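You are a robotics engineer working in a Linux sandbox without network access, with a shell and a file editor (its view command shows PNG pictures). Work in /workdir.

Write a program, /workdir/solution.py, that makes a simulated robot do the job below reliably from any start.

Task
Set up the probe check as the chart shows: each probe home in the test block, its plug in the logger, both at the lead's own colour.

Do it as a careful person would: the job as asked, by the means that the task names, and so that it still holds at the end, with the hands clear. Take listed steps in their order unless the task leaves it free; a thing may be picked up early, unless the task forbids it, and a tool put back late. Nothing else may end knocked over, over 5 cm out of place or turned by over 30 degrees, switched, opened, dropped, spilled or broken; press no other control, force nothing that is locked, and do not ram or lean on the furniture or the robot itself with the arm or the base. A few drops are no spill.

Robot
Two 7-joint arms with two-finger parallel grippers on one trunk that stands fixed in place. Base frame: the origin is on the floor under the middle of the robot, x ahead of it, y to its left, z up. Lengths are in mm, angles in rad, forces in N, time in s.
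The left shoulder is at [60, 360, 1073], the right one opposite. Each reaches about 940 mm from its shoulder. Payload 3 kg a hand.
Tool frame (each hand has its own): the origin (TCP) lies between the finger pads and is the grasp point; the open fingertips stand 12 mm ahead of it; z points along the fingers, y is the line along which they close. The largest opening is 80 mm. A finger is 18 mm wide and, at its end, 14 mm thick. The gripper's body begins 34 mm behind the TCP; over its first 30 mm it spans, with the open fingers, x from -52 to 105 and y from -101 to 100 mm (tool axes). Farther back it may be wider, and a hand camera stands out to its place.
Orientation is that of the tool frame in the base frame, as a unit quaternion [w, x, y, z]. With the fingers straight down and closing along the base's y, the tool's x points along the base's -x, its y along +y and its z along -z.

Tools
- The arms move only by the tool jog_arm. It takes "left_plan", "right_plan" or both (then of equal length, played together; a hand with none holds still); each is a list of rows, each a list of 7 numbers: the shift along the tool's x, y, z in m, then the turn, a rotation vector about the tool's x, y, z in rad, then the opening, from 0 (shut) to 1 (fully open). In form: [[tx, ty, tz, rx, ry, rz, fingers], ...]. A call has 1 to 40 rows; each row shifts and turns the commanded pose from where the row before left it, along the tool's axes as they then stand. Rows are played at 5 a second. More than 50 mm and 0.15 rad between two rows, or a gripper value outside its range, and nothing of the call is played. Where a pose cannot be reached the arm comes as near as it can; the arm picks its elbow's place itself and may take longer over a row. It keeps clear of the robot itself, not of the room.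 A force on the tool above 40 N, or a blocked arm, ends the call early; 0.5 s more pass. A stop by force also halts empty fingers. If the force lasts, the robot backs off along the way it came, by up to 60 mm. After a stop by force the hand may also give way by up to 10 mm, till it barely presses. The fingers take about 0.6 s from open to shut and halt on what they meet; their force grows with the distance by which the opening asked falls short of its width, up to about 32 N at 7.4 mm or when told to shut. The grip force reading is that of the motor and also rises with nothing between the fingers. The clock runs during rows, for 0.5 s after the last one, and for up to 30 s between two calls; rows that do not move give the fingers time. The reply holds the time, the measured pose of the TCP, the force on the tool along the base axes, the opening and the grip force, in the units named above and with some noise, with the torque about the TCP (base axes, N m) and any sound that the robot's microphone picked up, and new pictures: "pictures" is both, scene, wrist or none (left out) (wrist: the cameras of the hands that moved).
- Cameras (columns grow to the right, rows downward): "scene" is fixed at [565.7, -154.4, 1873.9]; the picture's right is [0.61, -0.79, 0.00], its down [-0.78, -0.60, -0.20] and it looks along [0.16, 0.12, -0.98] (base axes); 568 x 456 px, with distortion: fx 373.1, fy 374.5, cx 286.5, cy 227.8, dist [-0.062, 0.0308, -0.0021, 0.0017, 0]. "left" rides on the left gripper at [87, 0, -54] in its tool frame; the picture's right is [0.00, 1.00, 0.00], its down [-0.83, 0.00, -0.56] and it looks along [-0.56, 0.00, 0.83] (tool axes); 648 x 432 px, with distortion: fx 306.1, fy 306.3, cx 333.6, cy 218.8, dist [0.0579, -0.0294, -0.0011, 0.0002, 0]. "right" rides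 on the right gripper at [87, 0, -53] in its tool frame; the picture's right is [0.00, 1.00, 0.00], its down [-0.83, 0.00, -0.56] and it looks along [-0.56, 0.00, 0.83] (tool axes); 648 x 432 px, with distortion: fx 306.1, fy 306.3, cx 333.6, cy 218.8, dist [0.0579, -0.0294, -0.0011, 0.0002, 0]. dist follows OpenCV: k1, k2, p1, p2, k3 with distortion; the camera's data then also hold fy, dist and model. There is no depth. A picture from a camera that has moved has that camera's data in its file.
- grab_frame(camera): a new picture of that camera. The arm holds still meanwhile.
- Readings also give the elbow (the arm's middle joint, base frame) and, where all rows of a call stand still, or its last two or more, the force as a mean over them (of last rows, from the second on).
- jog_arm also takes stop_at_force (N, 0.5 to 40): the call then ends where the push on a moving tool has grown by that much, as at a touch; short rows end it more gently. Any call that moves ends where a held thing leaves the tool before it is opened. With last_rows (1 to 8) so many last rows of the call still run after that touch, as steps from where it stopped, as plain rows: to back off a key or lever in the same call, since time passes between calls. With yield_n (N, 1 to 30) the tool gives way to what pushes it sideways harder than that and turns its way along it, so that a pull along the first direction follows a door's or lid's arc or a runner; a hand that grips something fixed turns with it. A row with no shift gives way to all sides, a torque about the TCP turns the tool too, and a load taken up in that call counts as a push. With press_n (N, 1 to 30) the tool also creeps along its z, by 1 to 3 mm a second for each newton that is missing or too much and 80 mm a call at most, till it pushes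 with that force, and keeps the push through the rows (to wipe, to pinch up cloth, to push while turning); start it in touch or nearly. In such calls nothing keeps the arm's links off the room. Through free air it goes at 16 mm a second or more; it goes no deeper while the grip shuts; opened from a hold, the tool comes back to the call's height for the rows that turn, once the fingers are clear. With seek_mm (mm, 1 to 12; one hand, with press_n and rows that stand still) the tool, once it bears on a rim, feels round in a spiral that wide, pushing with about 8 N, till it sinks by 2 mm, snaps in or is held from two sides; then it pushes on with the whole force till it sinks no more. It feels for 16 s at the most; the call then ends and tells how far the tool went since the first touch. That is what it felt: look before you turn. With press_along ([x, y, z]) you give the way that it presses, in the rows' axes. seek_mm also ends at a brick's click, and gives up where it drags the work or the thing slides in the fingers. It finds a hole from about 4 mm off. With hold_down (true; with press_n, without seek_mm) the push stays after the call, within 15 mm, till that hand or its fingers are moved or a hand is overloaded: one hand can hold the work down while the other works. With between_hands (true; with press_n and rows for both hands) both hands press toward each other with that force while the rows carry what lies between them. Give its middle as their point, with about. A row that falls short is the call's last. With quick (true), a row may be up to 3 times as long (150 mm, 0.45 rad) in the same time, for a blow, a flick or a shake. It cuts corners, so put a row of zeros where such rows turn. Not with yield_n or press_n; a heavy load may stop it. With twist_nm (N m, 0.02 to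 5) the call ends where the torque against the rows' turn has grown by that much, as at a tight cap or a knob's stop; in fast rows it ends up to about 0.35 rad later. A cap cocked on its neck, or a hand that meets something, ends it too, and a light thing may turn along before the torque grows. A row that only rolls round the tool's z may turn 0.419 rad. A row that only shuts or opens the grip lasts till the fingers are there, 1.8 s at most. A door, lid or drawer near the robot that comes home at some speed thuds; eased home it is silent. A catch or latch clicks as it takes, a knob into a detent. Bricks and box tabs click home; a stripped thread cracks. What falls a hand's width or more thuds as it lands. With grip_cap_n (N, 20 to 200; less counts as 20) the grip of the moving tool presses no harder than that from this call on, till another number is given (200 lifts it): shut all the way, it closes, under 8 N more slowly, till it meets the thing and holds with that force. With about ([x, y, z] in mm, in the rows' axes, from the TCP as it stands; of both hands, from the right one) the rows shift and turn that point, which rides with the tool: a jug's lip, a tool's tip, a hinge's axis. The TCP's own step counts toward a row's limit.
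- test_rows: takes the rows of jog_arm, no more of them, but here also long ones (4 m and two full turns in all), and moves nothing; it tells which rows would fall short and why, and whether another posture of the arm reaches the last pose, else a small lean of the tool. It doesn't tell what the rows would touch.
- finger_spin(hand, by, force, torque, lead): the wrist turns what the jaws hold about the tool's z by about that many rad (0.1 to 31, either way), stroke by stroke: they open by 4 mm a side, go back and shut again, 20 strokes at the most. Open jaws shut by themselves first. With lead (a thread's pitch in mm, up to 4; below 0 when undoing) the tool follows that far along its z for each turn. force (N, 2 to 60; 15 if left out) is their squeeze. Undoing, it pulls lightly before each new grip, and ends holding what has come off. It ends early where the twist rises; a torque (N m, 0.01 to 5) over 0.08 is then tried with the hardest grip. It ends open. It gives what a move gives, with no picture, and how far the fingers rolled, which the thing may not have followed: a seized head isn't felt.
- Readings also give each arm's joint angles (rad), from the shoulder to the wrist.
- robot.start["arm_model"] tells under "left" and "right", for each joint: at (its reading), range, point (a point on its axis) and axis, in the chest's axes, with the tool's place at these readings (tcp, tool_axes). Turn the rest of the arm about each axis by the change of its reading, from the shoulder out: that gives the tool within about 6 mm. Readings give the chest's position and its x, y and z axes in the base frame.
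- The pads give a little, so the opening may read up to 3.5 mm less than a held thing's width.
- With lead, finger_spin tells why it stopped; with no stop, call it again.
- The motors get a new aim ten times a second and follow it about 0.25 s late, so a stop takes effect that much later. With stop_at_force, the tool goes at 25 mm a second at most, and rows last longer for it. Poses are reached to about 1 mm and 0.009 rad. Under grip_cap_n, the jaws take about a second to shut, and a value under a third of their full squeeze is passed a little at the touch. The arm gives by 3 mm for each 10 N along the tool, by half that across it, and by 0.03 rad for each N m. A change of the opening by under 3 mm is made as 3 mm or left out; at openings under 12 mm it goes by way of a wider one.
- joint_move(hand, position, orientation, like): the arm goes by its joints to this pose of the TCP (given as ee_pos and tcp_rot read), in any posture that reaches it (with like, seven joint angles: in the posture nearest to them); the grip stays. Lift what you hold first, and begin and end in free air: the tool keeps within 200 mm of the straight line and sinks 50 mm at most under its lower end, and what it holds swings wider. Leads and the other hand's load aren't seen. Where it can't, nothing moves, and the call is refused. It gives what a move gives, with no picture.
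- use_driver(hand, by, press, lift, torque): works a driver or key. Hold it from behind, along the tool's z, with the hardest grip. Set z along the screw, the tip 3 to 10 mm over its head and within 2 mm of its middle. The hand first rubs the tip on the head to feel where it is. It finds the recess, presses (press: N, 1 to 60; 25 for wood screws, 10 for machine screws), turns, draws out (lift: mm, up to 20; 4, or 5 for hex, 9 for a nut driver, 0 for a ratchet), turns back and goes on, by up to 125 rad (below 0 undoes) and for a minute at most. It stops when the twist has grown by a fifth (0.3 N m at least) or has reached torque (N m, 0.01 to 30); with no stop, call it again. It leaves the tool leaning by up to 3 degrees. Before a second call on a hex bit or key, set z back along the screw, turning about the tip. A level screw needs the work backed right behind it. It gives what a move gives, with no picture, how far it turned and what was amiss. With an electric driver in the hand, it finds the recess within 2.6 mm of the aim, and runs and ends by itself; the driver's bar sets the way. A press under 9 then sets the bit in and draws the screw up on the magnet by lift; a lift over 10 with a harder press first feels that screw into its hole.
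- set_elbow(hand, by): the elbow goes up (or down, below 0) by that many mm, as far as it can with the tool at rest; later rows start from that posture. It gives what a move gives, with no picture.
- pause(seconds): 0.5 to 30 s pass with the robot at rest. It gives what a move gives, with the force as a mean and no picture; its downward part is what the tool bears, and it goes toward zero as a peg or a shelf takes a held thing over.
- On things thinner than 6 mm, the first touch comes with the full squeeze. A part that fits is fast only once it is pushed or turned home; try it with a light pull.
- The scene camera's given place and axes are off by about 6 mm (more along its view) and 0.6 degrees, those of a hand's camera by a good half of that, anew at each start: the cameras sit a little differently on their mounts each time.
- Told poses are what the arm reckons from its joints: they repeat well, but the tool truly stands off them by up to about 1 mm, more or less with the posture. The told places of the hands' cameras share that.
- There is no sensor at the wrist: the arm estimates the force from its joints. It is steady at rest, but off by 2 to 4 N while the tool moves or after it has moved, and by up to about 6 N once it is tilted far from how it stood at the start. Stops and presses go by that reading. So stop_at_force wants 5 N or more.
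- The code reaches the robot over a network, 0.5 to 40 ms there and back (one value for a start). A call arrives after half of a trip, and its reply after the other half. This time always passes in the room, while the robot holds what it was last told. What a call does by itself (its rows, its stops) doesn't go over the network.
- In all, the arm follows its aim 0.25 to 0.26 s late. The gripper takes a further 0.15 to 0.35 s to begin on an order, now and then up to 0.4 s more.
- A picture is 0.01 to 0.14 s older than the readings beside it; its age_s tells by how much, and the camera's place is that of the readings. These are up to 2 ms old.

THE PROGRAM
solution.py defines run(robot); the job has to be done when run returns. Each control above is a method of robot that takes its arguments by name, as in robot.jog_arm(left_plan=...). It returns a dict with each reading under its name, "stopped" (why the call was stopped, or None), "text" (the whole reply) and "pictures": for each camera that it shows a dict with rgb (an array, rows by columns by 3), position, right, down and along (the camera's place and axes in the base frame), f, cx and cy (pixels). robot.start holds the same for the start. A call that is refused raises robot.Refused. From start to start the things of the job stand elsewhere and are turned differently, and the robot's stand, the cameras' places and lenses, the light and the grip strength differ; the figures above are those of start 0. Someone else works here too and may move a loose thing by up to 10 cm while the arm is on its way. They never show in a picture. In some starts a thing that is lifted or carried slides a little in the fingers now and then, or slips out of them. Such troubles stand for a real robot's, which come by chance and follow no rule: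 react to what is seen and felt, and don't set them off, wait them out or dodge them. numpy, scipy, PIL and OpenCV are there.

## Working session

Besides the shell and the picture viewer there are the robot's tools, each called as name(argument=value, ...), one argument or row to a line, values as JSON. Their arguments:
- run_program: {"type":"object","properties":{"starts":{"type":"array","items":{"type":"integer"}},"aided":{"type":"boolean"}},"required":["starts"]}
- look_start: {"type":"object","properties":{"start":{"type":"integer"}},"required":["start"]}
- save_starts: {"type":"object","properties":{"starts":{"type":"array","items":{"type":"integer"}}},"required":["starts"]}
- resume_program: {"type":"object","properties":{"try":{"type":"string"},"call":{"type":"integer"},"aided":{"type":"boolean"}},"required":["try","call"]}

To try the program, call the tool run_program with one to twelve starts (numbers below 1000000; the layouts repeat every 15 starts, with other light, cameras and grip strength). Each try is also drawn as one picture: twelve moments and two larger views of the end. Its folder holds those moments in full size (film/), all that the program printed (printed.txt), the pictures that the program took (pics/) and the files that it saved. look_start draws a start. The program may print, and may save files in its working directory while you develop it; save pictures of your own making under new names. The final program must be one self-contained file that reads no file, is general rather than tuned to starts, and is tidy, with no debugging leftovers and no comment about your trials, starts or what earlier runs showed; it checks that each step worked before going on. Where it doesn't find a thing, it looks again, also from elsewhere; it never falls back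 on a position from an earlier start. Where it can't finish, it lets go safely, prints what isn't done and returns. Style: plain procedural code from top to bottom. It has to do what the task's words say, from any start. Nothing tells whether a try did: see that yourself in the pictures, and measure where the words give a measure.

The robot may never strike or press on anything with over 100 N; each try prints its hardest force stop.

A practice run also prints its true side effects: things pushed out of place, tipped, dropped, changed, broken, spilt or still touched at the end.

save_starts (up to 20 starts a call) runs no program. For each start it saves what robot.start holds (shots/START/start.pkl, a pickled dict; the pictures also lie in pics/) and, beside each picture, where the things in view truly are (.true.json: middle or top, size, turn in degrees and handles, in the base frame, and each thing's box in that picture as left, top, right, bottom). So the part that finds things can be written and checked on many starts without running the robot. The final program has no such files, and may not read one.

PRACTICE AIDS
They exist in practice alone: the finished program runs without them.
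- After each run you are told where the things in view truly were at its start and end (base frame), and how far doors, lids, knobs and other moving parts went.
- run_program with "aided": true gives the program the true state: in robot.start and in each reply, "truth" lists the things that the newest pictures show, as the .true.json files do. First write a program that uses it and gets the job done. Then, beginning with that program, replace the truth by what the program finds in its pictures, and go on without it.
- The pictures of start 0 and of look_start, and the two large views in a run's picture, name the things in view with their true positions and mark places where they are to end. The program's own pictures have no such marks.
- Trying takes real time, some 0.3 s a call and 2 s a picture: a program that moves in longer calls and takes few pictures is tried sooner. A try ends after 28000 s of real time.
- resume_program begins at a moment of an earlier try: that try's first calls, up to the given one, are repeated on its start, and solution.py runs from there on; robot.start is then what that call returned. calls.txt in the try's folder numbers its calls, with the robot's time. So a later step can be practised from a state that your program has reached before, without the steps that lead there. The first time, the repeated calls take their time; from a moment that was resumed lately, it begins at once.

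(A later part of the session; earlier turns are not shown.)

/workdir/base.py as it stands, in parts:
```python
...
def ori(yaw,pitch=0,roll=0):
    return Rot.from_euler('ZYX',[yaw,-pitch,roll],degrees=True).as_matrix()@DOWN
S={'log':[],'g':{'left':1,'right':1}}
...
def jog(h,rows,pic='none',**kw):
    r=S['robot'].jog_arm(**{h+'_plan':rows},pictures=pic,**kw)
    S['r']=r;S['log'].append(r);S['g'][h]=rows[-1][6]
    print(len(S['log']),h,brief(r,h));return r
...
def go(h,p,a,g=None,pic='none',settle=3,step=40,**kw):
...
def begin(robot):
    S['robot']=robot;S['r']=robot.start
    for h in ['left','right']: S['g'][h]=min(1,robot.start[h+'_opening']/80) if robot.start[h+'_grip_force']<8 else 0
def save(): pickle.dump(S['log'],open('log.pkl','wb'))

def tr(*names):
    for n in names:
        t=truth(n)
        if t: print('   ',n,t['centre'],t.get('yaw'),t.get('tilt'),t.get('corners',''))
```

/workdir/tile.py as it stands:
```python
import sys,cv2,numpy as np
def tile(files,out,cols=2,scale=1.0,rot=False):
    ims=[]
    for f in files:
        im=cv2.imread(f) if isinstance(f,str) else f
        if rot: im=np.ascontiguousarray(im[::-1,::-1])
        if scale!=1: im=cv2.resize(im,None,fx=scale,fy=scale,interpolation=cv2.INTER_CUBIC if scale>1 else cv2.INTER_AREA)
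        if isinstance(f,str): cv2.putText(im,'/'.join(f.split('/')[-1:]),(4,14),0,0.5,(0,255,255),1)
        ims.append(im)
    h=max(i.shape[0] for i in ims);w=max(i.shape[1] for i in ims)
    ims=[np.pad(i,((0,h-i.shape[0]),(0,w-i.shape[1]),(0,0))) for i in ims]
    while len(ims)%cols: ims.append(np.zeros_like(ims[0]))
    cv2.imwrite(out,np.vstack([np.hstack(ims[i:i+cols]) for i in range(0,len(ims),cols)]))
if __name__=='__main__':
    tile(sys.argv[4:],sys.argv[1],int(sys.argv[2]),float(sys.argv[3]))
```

View /workdir/pics/a.png

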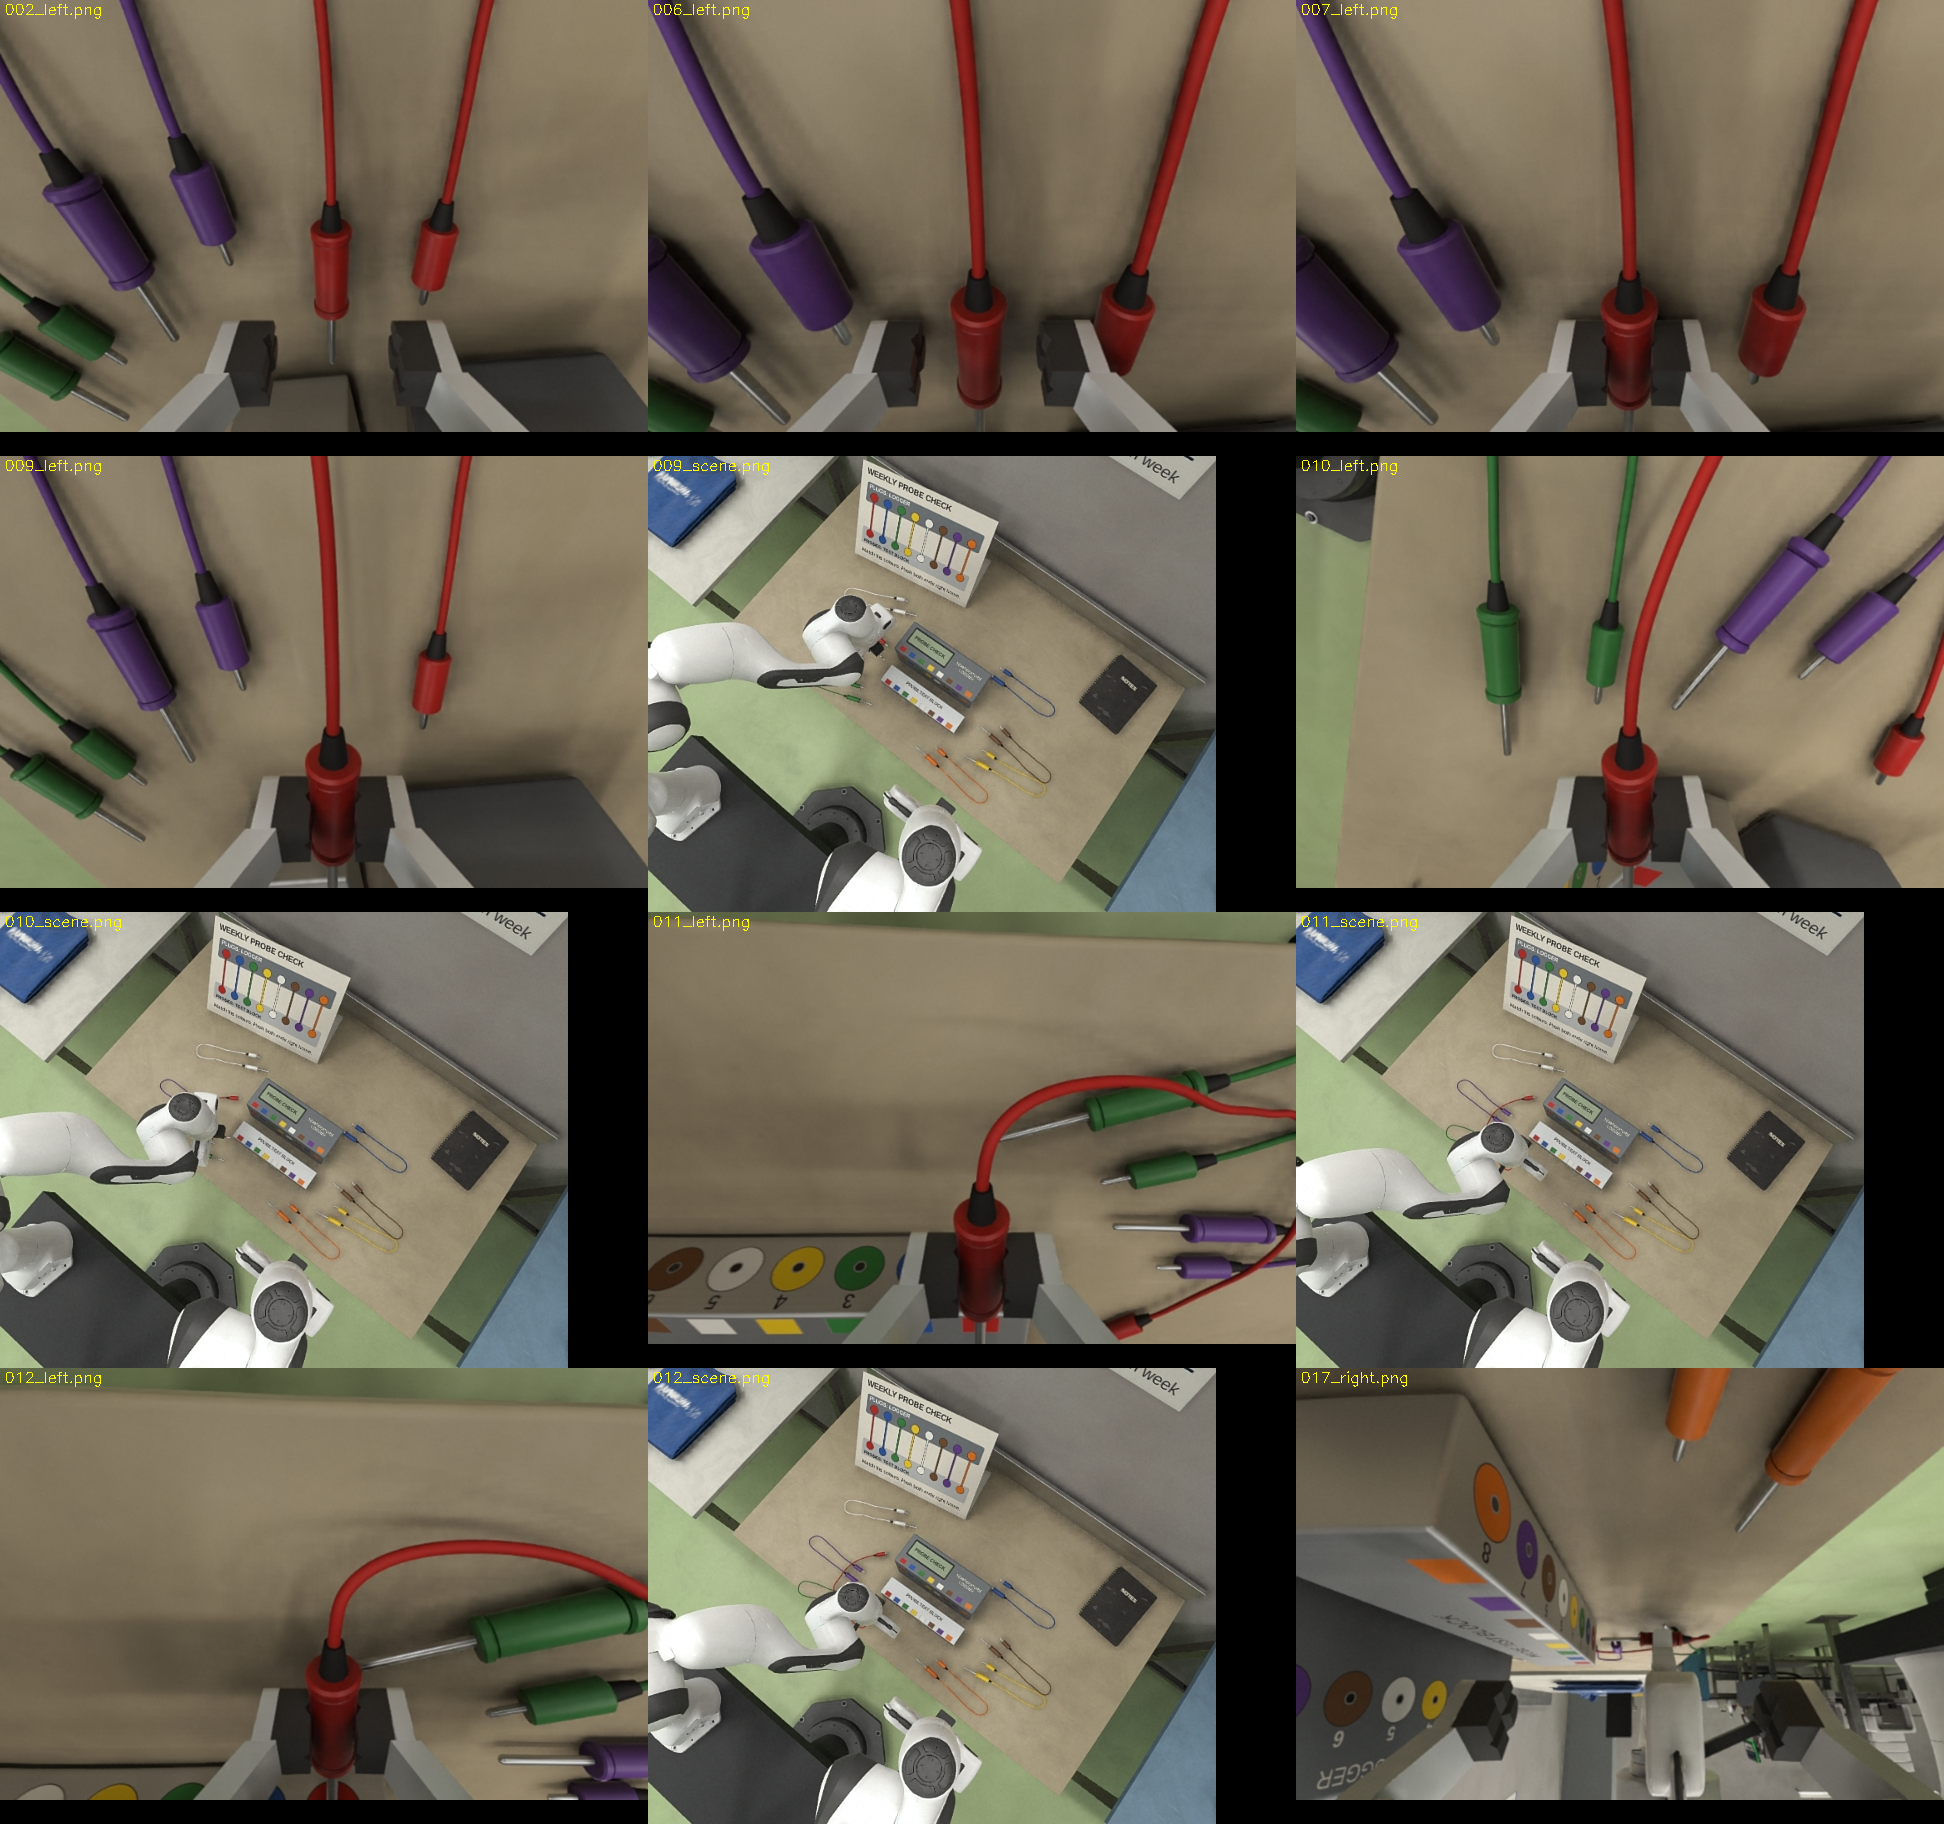

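```bash
cd /workdir; cat > show.sh <<'E'
#!/bin/bash
# show.sh cols scale filter
d=$(ls -d runs/* | tail -1); python3 tile.py pics/a.png $1 $2 $(ls $d/pics/*.png | grep -v /000_ | grep -E "$3")
E
chmod +x show.sh; cat base.py > solution.py; cat >> solution.py <<'E'
def run(robot):
    begin(robot)
    S['yawright']=90
    jog('left',[[-0.004,-0.0007,0,0,0,0,0]]+[[0,0,0,0,0,0,0]]*3)
    for i in range(18):
        r=jog('left',[[-0.003,0,0,0,0,0,0]]+[[0,0,0,0,0,0,0]]*3,pic='wrist' if i%4==0 else 'none')
        if i%4==0: robot.grab_frame(camera='right'); 
        if abs(r['left_wrist_force'][0])>25: break
    r=jog('left',[[0,0,0,0,0,0,0]]*3,pic='both');robot.grab_frame(camera='right')
    tr('red probe')
    r=jog('left',[[0,0,0,0,0,0,0.25]]*4,pic='both')
    r=jog('left',[[0,0,-0.02,0,0,0,0.25]]*3+[[0,0,0,0,0,0,0.25]]*3,pic='both');robot.grab_frame(camera='right')
    tr('red probe')
    save()
E
```

```text
(no output)
```

resume_program(
  try="005_start0",
  call=14,
  aided=true,
)

```text
start 0: the program ran to its end; ended at 61 s after 29 calls; force stops 0; side effects: none; picture: runs/006_start0/film.png
truly, at the start (base frame, mm): red lead middle [753.0, 320.0, 743.0]; red probe middle [718.0, 191.0, 747.0], turned -7.0 degrees; red plug middle [759.0, 206.0, 746.0], turned -7.0 degrees; blue lead middle [903.0, -278.0, 743.0]; blue probe middle [884.0, -146.0, 747.0], turned -179.0 degrees; blue plug middle [922.0, -167.0, 746.0], turned 0.0 degrees; green lead middle [545.0, 278.0, 743.0]; green probe middle [570.0, 146.0, 747.0], turned -160.0 degrees; green plug middle [602.0, 180.0, 746.0], turned 20.0 degrees; yellow lead middle [681.0, -386.0, 743.0]; yellow probe middle [644.0, -258.0, 747.0], turned -170.0 degrees; yellow plug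 middle [685.0, -273.0, 746.0], turned -176.0 degrees; white lead middle [847.0, 341.0, 743.0]; white probe middle [880.0, 212.0, 747.0], turned -157.0 degrees; white plug middle [911.0, 247.0, 746.0], turned 23.0 degrees; brown lead middle [739.0, -379.0, 743.0]
truly, at the end (base frame, mm): red lead middle [622.0, 211.0, 748.0]; red probe middle [659.0, 100.0, 762.0], turned 91.0 degrees; red plug middle [757.0, 205.0, 747.0], turned 47.0 degrees; blue lead middle [903.0, -278.0, 743.0]; blue probe middle [884.0, -146.0, 747.0], turned -179.0 degrees; blue plug middle [922.0, -167.0, 746.0], turned 0.0 degrees; green lead middle [545.0, 278.0, 743.0]; green probe middle [571.0, 147.0, 748.0], turned -160.0 degrees; green plug middle [603.0, 180.0, 746.0], turned 20.0 degrees; yellow lead middle [681.0, -386.0, 743.0]; white lead middle [847.0, 341.0, 743.0]; white probe middle [880.0, 212.0, 747.0], turned -157.0 degrees; white plug middle [911.0, 247.0, 746.0], turned 23.0 degrees; brown lead middle [739.0, -379.0, 743.0]; brown probe middle [733.0, -244.0, 747.0], turned -5.0 degrees; brown plug middle [769.0, -271.0, 746.0], turned 170.0 degrees
, -1.1] T=[-0.03, -0.07, 0.07] o=12.6 gf=32.2 stop=None | 
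6 left t=37.6 p=[609.5, 96.9, 769.5] q=[0.0, -0.017, 1.0, 0.0] F=[-1.8, 0.0, -1.0] T=[0.01, -0.17, 0.04] o=12.6 gf=32.1 stop=None | 
7 left t=39.1 p=[611.8, 97.1, 769.3] q=[0.0, -0.017, 1.0, 0.0] F=[-3.8, -0.4, -1.0] T=[-0.07, -0.16, 0.0] o=12.6 gf=32.1 stop=None | 
8 left t=40.4 p=[613.6, 97.1, 769.4] q=[0.0, -0.017, 1.0, 0.001] F=[-6.1, 1.5, -0.3] T=[-0.17, -0.11, 0.02] o=12.6 gf=32.0 stop=None | 
9 left t=41.8 p=[618.5, 97.7, 769.3] q=[0.0, -0.016, 1.0, 0.0] F=[-1.4, 0.4, -0.6] T=[-0.18, -0.03, 0.09] o=12.6 gf=32.3 stop=None | 
10 left t=43.1 p=[619.3, 97.6, 769.1] q=[0.0, -0.015, 1.0, 0.0] F=[-5.6, 0.8, 0.9] T=[-0.23, -0.04, 0.08] o=12.6 gf=32.7 stop=None | 
11 left t=44.5 p=[621.5, 97.5, 768.9] q=[-0.001, -0.016, 1.0, 0.001] F=[-9.6, 1.6, 2.1] T=[-0.17, -0.09, 0.15] o=12.6 gf=31.8 stop=None | 
12 left t=45.9 p=[624.8, 97.7, 768.7] q=[-0.003, -0.015, 1.0, 0.001] F=[-7.7, 0.2, -1.4] T=[-0.11, -0.05, 0.07] o=12.6 gf=32.0 stop=None | 
13 left t=47.2 p=[627.5, 97.9, 768.9] q=[-0.002, -0.015, 1.0, 0.001] F=[-8.9, 1.2, -0.4] T=[-0.09, -0.07, 0.08] o=12.6 gf=31.8 stop=None | 
14 left t=48.6 p=[630.4, 97.9, 768.7] q=[-0.002, -0.015, 1.0, 0.001] F=[-7.6, 2.2, -1.2] T=[-0.17, 0.02, 0.06] o=12.6 gf=32.4 stop=None | 
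15 left t=50.0 p=[633.0, 98.1, 768.7] q=[-0.002, -0.015, 1.0, 0.001] F=[-8.5, 2.1, -0.5] T=[-0.09, -0.04, 0.0] o=12.6 gf=32.2 stop=None | 
16 left t=51.3 p=[637.0, 98.1, 768.6] q=[-0.003, -0.016, 1.0, 0.001] F=[-8.2, 2.1, 0.2] T=[-0.1, -0.12, 0.06] o=12.6 gf=31.9 stop=None | 
17 left t=52.7 p=[639.8, 98.4, 768.6] q=[-0.003, -0.016, 1.0, 0.001] F=[-6.9, 1.4, 0.5] T=[-0.01, 0.0, 0.08] o=12.6 gf=31.8 stop=None | heard: snap
18 left t=54.0 p=[641.2, 98.4, 768.5] q=[-0.004, -0.015, 1.0, 0.002] F=[-12.1, 3.0, 0.7] T=[-0.02, -0.04, 0.08] o=12.6 gf=32.1 stop=None | 
19 left t=55.5 p=[644.1, 99.0, 768.4] q=[-0.003, -0.013, 1.0, 0.002] F=[-12.3, 3.0, 0.5] T=[-0.03, 0.02, -0.03] o=12.6 gf=31.8 stop=None | 
20 left t=56.6 p=[644.1, 99.0, 768.3] q=[-0.003, -0.013, 1.0, 0.002] F=[-12.4, 3.0, 0.4] T=[-0.03, 0.02, -0.04] o=12.6 gf=32.1 stop=None | 
    red probe [659.0, 99.0, 762.0] 92.0 90 
21 left t=58.9 p=[644.1, 99.2, 768.4] q=[-0.004, -0.011, 1.0, 0.002] F=[-0.3, -0.1, -1.7] T=[-0.04, -0.01, 0.09] o=20.4 gf=0.0 stop=None | 
22 left t=60.6 p=[648.4, 98.5, 829.6] q=[-0.002, -0.016, 1.0, -0.002] F=[-0.5, 1.0, 0.3] T=[-0.2, -0.03, 0.01] o=20.4 gf=0.1 stop=None | 
    red probe [659.0, 100.0, 762.0] 91.0 90
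```

```bash
cd /workdir; d=$(ls -d runs/* | tail -1); echo $d; cat $d/printed.txt | cut -c1-250; ls $d/pics | grep png | tr '\n' ' '
```

```text
runs/006_start0
1 left t=30.8 p=[594.4, 97.0, 769.5] q=[0.0, -0.017, 1.0, 0.0] F=[-0.4, 0.1, -0.2] T=[-0.07, -0.01, -0.01] o=12.6 gf=31.6 stop=None | 
2 left t=32.2 p=[597.3, 96.5, 769.4] q=[0.0, -0.017, 1.0, 0.0] F=[-0.3, 0.0, -0.5] T=[-0.03, -0.04, 0.01] o=12.6 gf=32.0 stop=None | 
3 left t=33.6 p=[600.0, 97.0, 768.7] q=[-0.002, -0.017, 1.0, 0.0] F=[-0.9, -0.3, -2.6] T=[-0.01, 0.08, -0.01] o=12.6 gf=32.4 stop=None | 
4 left t=35.0 p=[603.8, 97.2, 769.4] q=[-0.001, -0.017, 1.0, 0.0] F=[0.2, 0.1, -1.9] T=[0.0, 0.0, 0.09] o=12.6 gf=32.1 stop=None | 
5 left t=36.3 p=[606.3, 97.2, 769.5] q=[0.0, -0.017, 1.0, 0.0] F=[-0.8, 0.1, -1.1] T=[-0.03, -0.07, 0.07] o=12.6 gf=32.2 stop=None | 
6 left t=37.6 p=[609.5, 96.9, 769.5] q=[0.0, -0.017, 1.0, 0.0] F=[-1.8, 0.0, -1.0] T=[0.01, -0.17, 0.04] o=12.6 gf=32.1 stop=None | 
7 left t=39.1 p=[611.8, 97.1, 769.3] q=[0.0, -0.017, 1.0, 0.0] F=[-3.8, -0.4, -1.0] T=[-0.07, -0.16, 0.0] o=12.6 gf=32.1 stop=None | 
8 left t=40.4 p=[613.6, 97.1, 769.4] q=[0.0, -0.017, 1.0, 0.001] F=[-6.1, 1.5, -0.3] T=[-0.17, -0.11, 0.02] o=12.6 gf=32.0 stop=None | 
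9 left t=41.8 p=[618.5, 97.7, 769.3] q=[0.0, -0.016, 1.0, 0.0] F=[-1.4, 0.4, -0.6] T=[-0.18, -0.03, 0.09] o=12.6 gf=32.3 stop=None | 
10 left t=43.1 p=[619.3, 97.6, 769.1] q=[0.0, -0.015, 1.0, 0.0] F=[-5.6, 0.8, 0.9] T=[-0.23, -0.04, 0.08] o=12.6 gf=32.7 stop=None | 
11 left t=44.5 p=[621.5, 97.5, 768.9] q=[-0.001, -0.016, 1.0, 0.001] F=[-9.6, 1.6, 2.1] T=[-0.17, -0.09, 0.15] o=12.6 gf=31.8 stop=None | 
12 left t=45.9 p=[624.8, 97.7, 768.7] q=[-0.003, -0.015, 1.0, 0.001] F=[-7.7, 0.2, -1.4] T=[-0.11, -0.05, 0.07] o=12.6 gf=32.0 stop=None | 
13 left t=47.2 p=[627.5, 97.9, 768.9] q=[-0.002, -0.015, 1.0, 0.001] F=[-8.9, 1.2, -0.4] T=[-0.09, -0.07, 0.08] o=12.6 gf=31.8 stop=None | 
14 left t=48.6 p=[630.4, 97.9, 768.7] q=[-0.002, -0.015, 1.0, 0.001] F=[-7.6, 2.2, -1.2] T=[-0.17, 0.02, 0.06] o=12.6 gf=32.4 stop=None | 
15 left t=50.0 p=[633.0, 98.1, 768.7] q=[-0.002, -0.015, 1.0, 0.001] F=[-8.5, 2.1, -0.5] T=[-0.09, -0.04, 0.0] o=12.6 gf=32.2 stop=None | 
16 left t=51.3 p=[637.0, 98.1, 768.6] q=[-0.003, -0.016, 1.0, 0.001] F=[-8.2, 2.1, 0.2] T=[-0.1, -0.12, 0.06] o=12.6 gf=31.9 stop=None | 
17 left t=52.7 p=[639.8, 98.4, 768.6] q=[-0.003, -0.016, 1.0, 0.001] F=[-6.9, 1.4, 0.5] T=[-0.01, 0.0, 0.08] o=12.6 gf=31.8 stop=None | heard: snap
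18 left t=54.0 p=[641.2, 98.4, 768.5] q=[-0.004, -0.015, 1.0, 0.002] F=[-12.1, 3.0, 0.7] T=[-0.02, -0.04, 0.08] o=12.6 gf=32.1 stop=None | 
19 left t=55.5 p=[644.1, 99.0, 768.4] q=[-0.003, -0.013, 1.0, 0.002] F=[-12.3, 3.0, 0.5] T=[-0.03, 0.02, -0.03] o=12.6 gf=31.8 stop=None | 
20 left t=56.6 p=[644.1, 99.0, 768.3] q=[-0.003, -0.013, 1.0, 0.002] F=[-12.4, 3.0, 0.4] T=[-0.03, 0.02, -0.04] o=12.6 gf=32.1 stop=None | 
    red probe [659.0, 99.0, 762.0] 92.0 90 
21 left t=58.9 p=[644.1, 99.2, 768.4] q=[-0.004, -0.011, 1.0, 0.002] F=[-0.3, -0.1, -1.7] T=[-0.04, -0.01, 0.09] o=20.4 gf=0.0 stop=None | 
22 left t=60.6 p=[648.4, 98.5, 829.6] q=[-0.002, -0.016, 1.0, -0.002] F=[-0.5, 1.0, 0.3] T=[-0.2, -0.03, 0.01] o=20.4 gf=0.1 stop=None | 
    red probe [659.0, 100.0, 762.0] 91.0 90 
019_right.png 021_left.png 022_right.png 027_left.png 028_right.png 033_left.png 034_right.png 039_left.png 040_right.png 045_left.png 046_right.png 049_left.png 049_scene.png 050_right.png 051_left.png 051_scene.png 052_left.png 052_scene.png 053_right.png 
```

```bash
cd /workdir; tail -3 runs/006_start0/calls.txt; cat base.py > solution.py; cat >> solution.py <<'E'
def run(robot):
    begin(robot)
    S['yawright']=90
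    go('right',[600,-200,1000],(90,35))
    hd=np.radians(-43); u=np.array([np.cos(hd),np.sin(hd),0])
    c=np.array([757.,205,746.5])-2*u
    go('left',[650,130,880],(0,15),g=0.4,pic='wrist')
    go('left',c+[0,0,120],(-43,15),g=0.4,pic='wrist')
    go('left',c+[0,0,40],(-43,15),pic='wrist')
    go('left',c+[0,0,8],(-43,15),pic='wrist',step=10)
    jog('left',[[0,0,0,0,0,0,0]]*3,pic='wrist')
    go('left',c+[0,0,120],(-43,15),pic='both',step=15)
    tr('red probe','red plug')
    go('left',[700,110,860],(2,15),pic='both',step=20)
    p=np.array([749.2,106.7,820.6+8]);n=np.array([1,0.0356,0])
    go('left',p-n*40,(2,15),pic='both',step=20)
    tr('red probe','red plug')
    go('right',[680,-110,900],(90,35),pic='wrist')
    f=ori(2,15).T@n/1000
    for i in range(16):
        r=jog('left',[[*(f*2),0,0,0,0]]+[[0,0,0,0,0,0,0]]*3,pic='wrist' if i%4==0 else 'none')
        if i%4==0: robot.grab_frame(camera='right'); 
        if abs(r['left_wrist_force'][0])>25: break
    r=jog('left',[[0,0,0,0,0,0,0]]*3,pic='both');robot.grab_frame(camera='right')
    tr('red plug')
    r=jog('left',[[0,0,0,0,0,0,0.25]]*4,pic='both')
    r=jog('left',[[0,0,-0.02,0,0,0,0.25]]*3+[[0,0,0,0,0,0,0.25]]*3,pic='both');robot.grab_frame(camera='right')
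    tr('red plug')
    go('left',[620,200,1000],(0,0),pic='both',step=20)
    go('right',[600,-110,900],(90,15),pic='wrist')
    save()
E
```

```text
41 58.9 s jog_arm
42 60.6 s jog_arm
43 60.7 s grab_frame
```

resume_program(
  try="006_start0",
  call=43,
  aided=true,
)

```text
start 0: the program ran to its end; ended at 114 s after 37 calls; force stops 0; side effects: none; picture: runs/007_start0/film.png
truly, at the start (base frame, mm): red lead middle [753.0, 320.0, 743.0]; red probe middle [718.0, 191.0, 747.0], turned -7.0 degrees; red plug middle [759.0, 206.0, 746.0], turned -7.0 degrees; blue lead middle [903.0, -278.0, 743.0]; blue probe middle [884.0, -146.0, 747.0], turned -179.0 degrees; blue plug middle [922.0, -167.0, 746.0], turned 0.0 degrees; green lead middle [545.0, 278.0, 743.0]; green probe middle [570.0, 146.0, 747.0], turned -160.0 degrees; green plug middle [602.0, 180.0, 746.0], turned 20.0 degrees; yellow lead middle [681.0, -386.0, 743.0]; yellow probe middle [644.0, -258.0, 747.0], turned -170.0 degrees; yellow plug middle [685.0, -273.0, 746.0], turned -176.0 degrees; white lead middle [847.0, 341.0, 743.0]; white probe middle [880.0, 212.0, 747.0], turned -157.0 degrees; white plug middle [911.0, 247.0, 746.0], turned 23.0 degrees; brown lead middle [739.0, -379.0, 743.0]
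truly, at the end (base frame, mm): red lead middle [625.0, 161.0, 770.0]; red probe middle [659.0, 100.0, 762.0], turned 91.0 degrees; red plug middle [739.0, 107.0, 820.0], turned 118.0 degrees; blue lead middle [903.0, -278.0, 743.0]; blue probe middle [884.0, -146.0, 747.0], turned -179.0 degrees; blue plug middle [922.0, -167.0, 746.0], turned 0.0 degrees; green lead middle [545.0, 278.0, 743.0]; green probe middle [571.0, 147.0, 748.0], turned -160.0 degrees; green plug middle [603.0, 180.0, 747.0], turned 19.0 degrees; yellow lead middle [681.0, -386.0, 743.0]; yellow probe middle [644.0, -258.0, 747.0], turned -170.0 degrees; yellow plug middle [685.0, -273.0, 746.0], turned -176.0 degrees; white lead middle [847.0, 341.0, 743.0]; white probe middle [880.0, 212.0, 747.0], turned -157.0 degrees; white plug middle [911.0, 247.0, 746.0], turned 23.0 degrees; brown lead middle [739.0, -379.0, 743.0]
, 0.03] o=11.8 gf=32.3 stop=None | 
16 left t=89.5 p=[720.7, 106.5, 828.4] q=[0.131, -0.017, 0.991, 0.002] F=[-1.5, -1.0, 0.5] T=[-0.02, -0.08, 0.11] o=11.8 gf=31.9 stop=None | 
17 left t=90.8 p=[722.4, 106.3, 828.1] q=[0.131, -0.017, 0.991, 0.002] F=[-1.1, -0.3, 0.3] T=[-0.12, -0.08, 0.08] o=11.8 gf=32.2 stop=None | 
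18 left t=92.2 p=[723.7, 106.0, 828.0] q=[0.13, -0.016, 0.991, 0.001] F=[-3.2, -1.3, -0.4] T=[-0.17, -0.05, -0.01] o=11.8 gf=31.6 stop=None | 
19 left t=93.5 p=[725.1, 105.8, 827.8] q=[0.13, -0.016, 0.991, 0.001] F=[-5.3, 0.0, 0.1] T=[-0.2, -0.08, -0.03] o=11.8 gf=31.5 stop=None | 
20 left t=94.9 p=[727.6, 106.3, 828.0] q=[0.13, -0.016, 0.991, 0.001] F=[-3.3, -1.1, -0.8] T=[-0.26, -0.09, -0.05] o=11.8 gf=32.1 stop=None | 
21 left t=96.2 p=[728.8, 105.8, 827.9] q=[0.129, -0.016, 0.992, 0.001] F=[-6.8, -0.6, -0.1] T=[-0.27, -0.09, -0.02] o=11.8 gf=32.2 stop=None | 
22 left t=97.6 p=[729.5, 106.1, 828.3] q=[0.129, -0.017, 0.992, 0.002] F=[-10.1, 1.1, 0.9] T=[-0.23, -0.06, 0.07] o=11.8 gf=31.5 stop=None | 
23 left t=99.0 p=[730.9, 106.2, 828.1] q=[0.128, -0.016, 0.992, 0.002] F=[-14.0, 0.9, 1.7] T=[-0.26, -0.12, 0.06] o=11.8 gf=32.0 stop=None | 
24 left t=100.4 p=[734.2, 106.6, 828.0] q=[0.129, -0.016, 0.992, 0.002] F=[-8.5, 1.6, 1.1] T=[-0.28, -0.05, 0.02] o=11.8 gf=32.0 stop=None | 
25 left t=101.7 p=[736.1, 106.7, 827.9] q=[0.129, -0.017, 0.992, 0.002] F=[-8.6, 2.2, 1.5] T=[-0.33, -0.03, 0.03] o=11.8 gf=32.0 stop=None | heard: snap
26 left t=103.1 p=[736.4, 106.7, 828.0] q=[0.128, -0.016, 0.992, 0.002] F=[-12.7, 2.8, 2.1] T=[-0.3, 0.0, 0.03] o=11.8 gf=32.1 stop=None | 
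27 left t=104.2 p=[736.4, 106.7, 828.0] q=[0.127, -0.016, 0.992, 0.002] F=[-12.6, 2.8, 2.2] T=[-0.3, -0.01, 0.02] o=11.8 gf=31.6 stop=None | 
    red plug [739.0, 107.0, 820.0] 121.0 91 
28 left t=106.9 p=[736.4, 106.8, 828.0] q=[0.127, -0.016, 0.992, 0.002] F=[-0.8, 1.5, -0.2] T=[-0.32, -0.08, 0.01] o=19.6 gf=0.0 stop=None | 
29 left t=108.7 p=[724.6, 106.3, 885.9] q=[0.127, -0.016, 0.992, 0.002] F=[-0.5, 1.7, 0.2] T=[-0.17, 0.03, 0.06] o=19.6 gf=0.1 stop=None | 
    red plug [739.0, 107.0, 820.0] 118.0 91 
30 left t=111.9 p=[619.1, 199.4, 999.4] q=[0.004, -0.003, 1.0, -0.001] F=[-1.7, 0.8, -0.5] T=[-0.1, -0.09, 0.14] o=19.6 gf=0.1 stop=None | 
      err [-0.9 -0.6 -0.6] [ 0.34  0.46 -0.12]
31 right t=113.7 p=[600.0, -110.2, 899.4] q=[-0.095, 0.702, -0.7, -0.093] F=[-0.6, -0.4, 1.5] T=[-0.02, -0.3, 0.14] o=80.1 gf=0.1 stop=None | 
      err [ 0.  -0.2 -0.6] [ 0.19  0.27 -0.19]
```

```bash
cd /workdir; d=$(ls -d runs/* | tail -1); echo $d; cat $d/printed.txt | cut -c1-250; ./show.sh 4 0.75 'left|right'
```

```text
runs/007_start0
1 right t=62.9 p=[600.2, -200.1, 1000.0] q=[0.211, -0.675, 0.676, 0.209] F=[-0.6, 1.7, 1.1] T=[-0.22, -0.07, -0.03] o=80.1 gf=0.0 stop=None | 
      err [ 0.2 -0.1  0. ] [-0.04 -0.46 -0.16]
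2 left t=64.6 p=[649.9, 129.4, 880.5] q=[0.129, 0.002, 0.992, 0.001] F=[-0.5, -0.4, -0.5] T=[-0.09, 0.03, 0.14] o=32.5 gf=0.1 stop=None | 
      err [-0.1 -0.6  0.5] [-0.25 -0.18  0.15]
3 left t=67.0 p=[755.0, 206.7, 867.4] q=[0.125, 0.362, 0.923, -0.046] F=[-1.4, 0.1, -0.9] T=[-0.1, -0.01, 0.1] o=32.5 gf=0.0 stop=None | 
      err [-0.54  0.34  0.9 ] [0.13 0.3  0.33]
4 left t=68.8 p=[755.8, 206.6, 786.1] q=[0.12, 0.366, 0.922, -0.048] F=[-0.3, 1.4, -0.9] T=[-0.18, -0.02, 0.0] o=32.5 gf=0.0 stop=None | 
      err [ 0.26  0.24 -0.4 ] [-0.3  -0.15 -0.04]
5 left t=70.7 p=[755.6, 206.7, 754.7] q=[0.12, 0.361, 0.924, -0.047] F=[-0.4, 1.1, -0.1] T=[-0.08, -0.04, 0.1] o=32.5 gf=0.0 stop=None | 
      err [0.06 0.34 0.2 ] [ 0.32 -0.2  -0.01]
6 left t=72.3 p=[755.6, 206.7, 754.8] q=[0.12, 0.361, 0.924, -0.047] F=[-0.3, 1.0, 0.2] T=[-0.08, -0.03, 0.09] o=11.8 gf=31.7 stop=None | 
7 left t=75.1 p=[755.3, 206.6, 866.9] q=[0.122, 0.365, 0.922, -0.047] F=[-0.3, -0.1, -1.4] T=[-0.08, 0.11, 0.01] o=11.8 gf=31.9 stop=None | 
      err [-0.24  0.24  0.4 ] [-0.21  0.02  0.14]
    red probe [659.0, 100.0, 762.0] 91.0 90 
    red plug [757.0, 205.0, 858.0] 69.0 90 
8 left t=77.6 p=[700.3, 109.3, 860.2] q=[0.132, -0.017, 0.991, 0.0] F=[-1.5, -1.1, -0.2] T=[0.14, -0.1, 0.11] o=11.8 gf=31.9 stop=None | 
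      err [ 0.3 -0.7  0.2] [ 0.    0.17 -0.27]
9 left t=79.2 p=[709.0, 105.9, 827.7] q=[0.131, -0.017, 0.991, 0.002] F=[-1.2, -0.5, -1.0] T=[0.06, -0.08, 0.09] o=11.8 gf=31.9 stop=None | 
      err [-0.2   0.62 -0.9 ] [-0.03  0.06 -0.03]
    red probe [659.0, 100.0, 762.0] 91.0 90 
    red plug [711.0, 106.0, 820.0] 112.0 90 
10 right t=81.2 p=[679.7, -109.2, 900.6] q=[0.211, -0.674, 0.675, 0.214] F=[-3.1, 1.1, 1.1] T=[-0.23, -0.3, -0.09] o=80.1 gf=0.1 stop=None | 
      err [-0.3  0.8  0.6] [-0.18 -0.03  0.31]
11 left t=82.6 p=[710.9, 105.9, 828.3] q=[0.131, -0.017, 0.991, 0.002] F=[-0.8, 0.8, -1.1] T=[-0.13, -0.08, 0.01] o=11.8 gf=32.3 stop=None | 
12 left t=84.0 p=[712.8, 105.9, 828.5] q=[0.131, -0.017, 0.991, 0.002] F=[-1.0, 0.6, -0.3] T=[-0.17, -0.08, 0.01] o=11.8 gf=31.7 stop=None | 
13 left t=85.3 p=[715.0, 106.2, 828.4] q=[0.131, -0.017, 0.991, 0.002] F=[-1.2, 0.1, -1.0] T=[-0.15, -0.14, 0.04] o=11.8 gf=32.2 stop=None | 
14 left t=86.7 p=[716.4, 106.2, 828.5] q=[0.131, -0.017, 0.991, 0.002] F=[-1.4, -0.9, -0.5] T=[-0.01, -0.17, 0.0] o=11.8 gf=31.7 stop=None | 
15 left t=88.0 p=[718.2, 106.2, 828.5] q=[0.131, -0.017, 0.991, 0.002] F=[-1.3, -1.0, 0.0] T=[-0.04, -0.14, 0.03] o=11.8 gf=32.3 stop=None | 
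16 left t=89.5 p=[720.7, 106.5, 828.4] q=[0.131, -0.017, 0.991, 0.002] F=[-1.5, -1.0, 0.5] T=[-0.02, -0.08, 0.11] o=11.8 gf=31.9 stop=None | 
17 left t=90.8 p=[722.4, 106.3, 828.1] q=[0.131, -0.017, 0.991, 0.002] F=[-1.1, -0.3, 0.3] T=[-0.12, -0.08, 0.08] o=11.8 gf=32.2 stop=None | 
18 left t=92.2 p=[723.7, 106.0, 828.0] q=[0.13, -0.016, 0.991, 0.001] F=[-3.2, -1.3, -0.4] T=[-0.17, -0.05, -0.01] o=11.8 gf=31.6 stop=None | 
19 left t=93.5 p=[725.1, 105.8, 827.8] q=[0.13, -0.016, 0.991, 0.001] F=[-5.3, 0.0, 0.1] T=[-0.2, -0.08, -0.03] o=11.8 gf=31.5 stop=None | 
20 left t=94.9 p=[727.6, 106.3, 828.0] q=[0.13, -0.016, 0.991, 0.001] F=[-3.3, -1.1, -0.8] T=[-0.26, -0.09, -0.05] o=11.8 gf=32.1 stop=None | 
21 left t=96.2 p=[728.8, 105.8, 827.9] q=[0.129, -0.016, 0.992, 0.001] F=[-6.8, -0.6, -0.1] T=[-0.27, -0.09, -0.02] o=11.8 gf=32.2 stop=None | 
22 left t=97.6 p=[729.5, 106.1, 828.3] q=[0.129, -0.017, 0.992, 0.002] F=[-10.1, 1.1, 0.9] T=[-0.23, -0.06, 0.07] o=11.8 gf=31.5 stop=None | 
23 left t=99.0 p=[730.9, 106.2, 828.1] q=[0.128, -0.016, 0.992, 0.002] F=[-14.0, 0.9, 1.7] T=[-0.26, -0.12, 0.06] o=11.8 gf=32.0 stop=None | 
24 left t=100.4 p=[734.2, 106.6, 828.0] q=[0.129, -0.016, 0.992, 0.002] F=[-8.5, 1.6, 1.1] T=[-0.28, -0.05, 0.02] o=11.8 gf=32.0 stop=None | 
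25 left t=101.7 p=[736.1, 106.7, 827.9] q=[0.129, -0.017, 0.992, 0.002] F=[-8.6, 2.2, 1.5] T=[-0.33, -0.03, 0.03] o=11.8 gf=32.0 stop=None | heard: snap
26 left t=103.1 p=[736.4, 106.7, 828.0] q=[0.128, -0.016, 0.992, 0.002] F=[-12.7, 2.8, 2.1] T=[-0.3, 0.0, 0.03] o=11.8 gf=32.1 stop=None | 
27 left t=104.2 p=[736.4, 106.7, 828.0] q=[0.127, -0.016, 0.992, 0.002] F=[-12.6, 2.8, 2.2] T=[-0.3, -0.01, 0.02] o=11.8 gf=31.6 stop=None | 
    red plug [739.0, 107.0, 820.0] 121.0 91 
28 left t=106.9 p=[736.4, 106.8, 828.0] q=[0.127, -0.016, 0.992, 0.002] F=[-0.8, 1.5, -0.2] T=[-0.32, -0.08, 0.01] o=19.6 gf=0.0 stop=None | 
29 left t=108.7 p=[724.6, 106.3, 885.9] q=[0.127, -0.016, 0.992, 0.002] F=[-0.5, 1.7, 0.2] T=[-0.17, 0.03, 0.06] o=19.6 gf=0.1 stop=None | 
    red plug [739.0, 107.0, 820.0] 118.0 91 
30 left t=111.9 p=[619.1, 199.4, 999.4] q=[0.004, -0.003, 1.0, -0.001] F=[-1.7, 0.8, -0.5] T=[-0.1, -0.09, 0.14] o=19.6 gf=0.1 stop=None | 
      err [-0.9 -0.6 -0.6] [ 0.34  0.46 -0.12]
31 right t=113.7 p=[600.0, -110.2, 899.4] q=[-0.095, 0.702, -0.7, -0.093] F=[-0.6, -0.4, 1.5] T=[-0.02, -0.3, 0.14] o=80.1 gf=0.1 stop=None | 
      err [ 0.  -0.2 -0.6] [ 0.19  0.27 -0.19]
```

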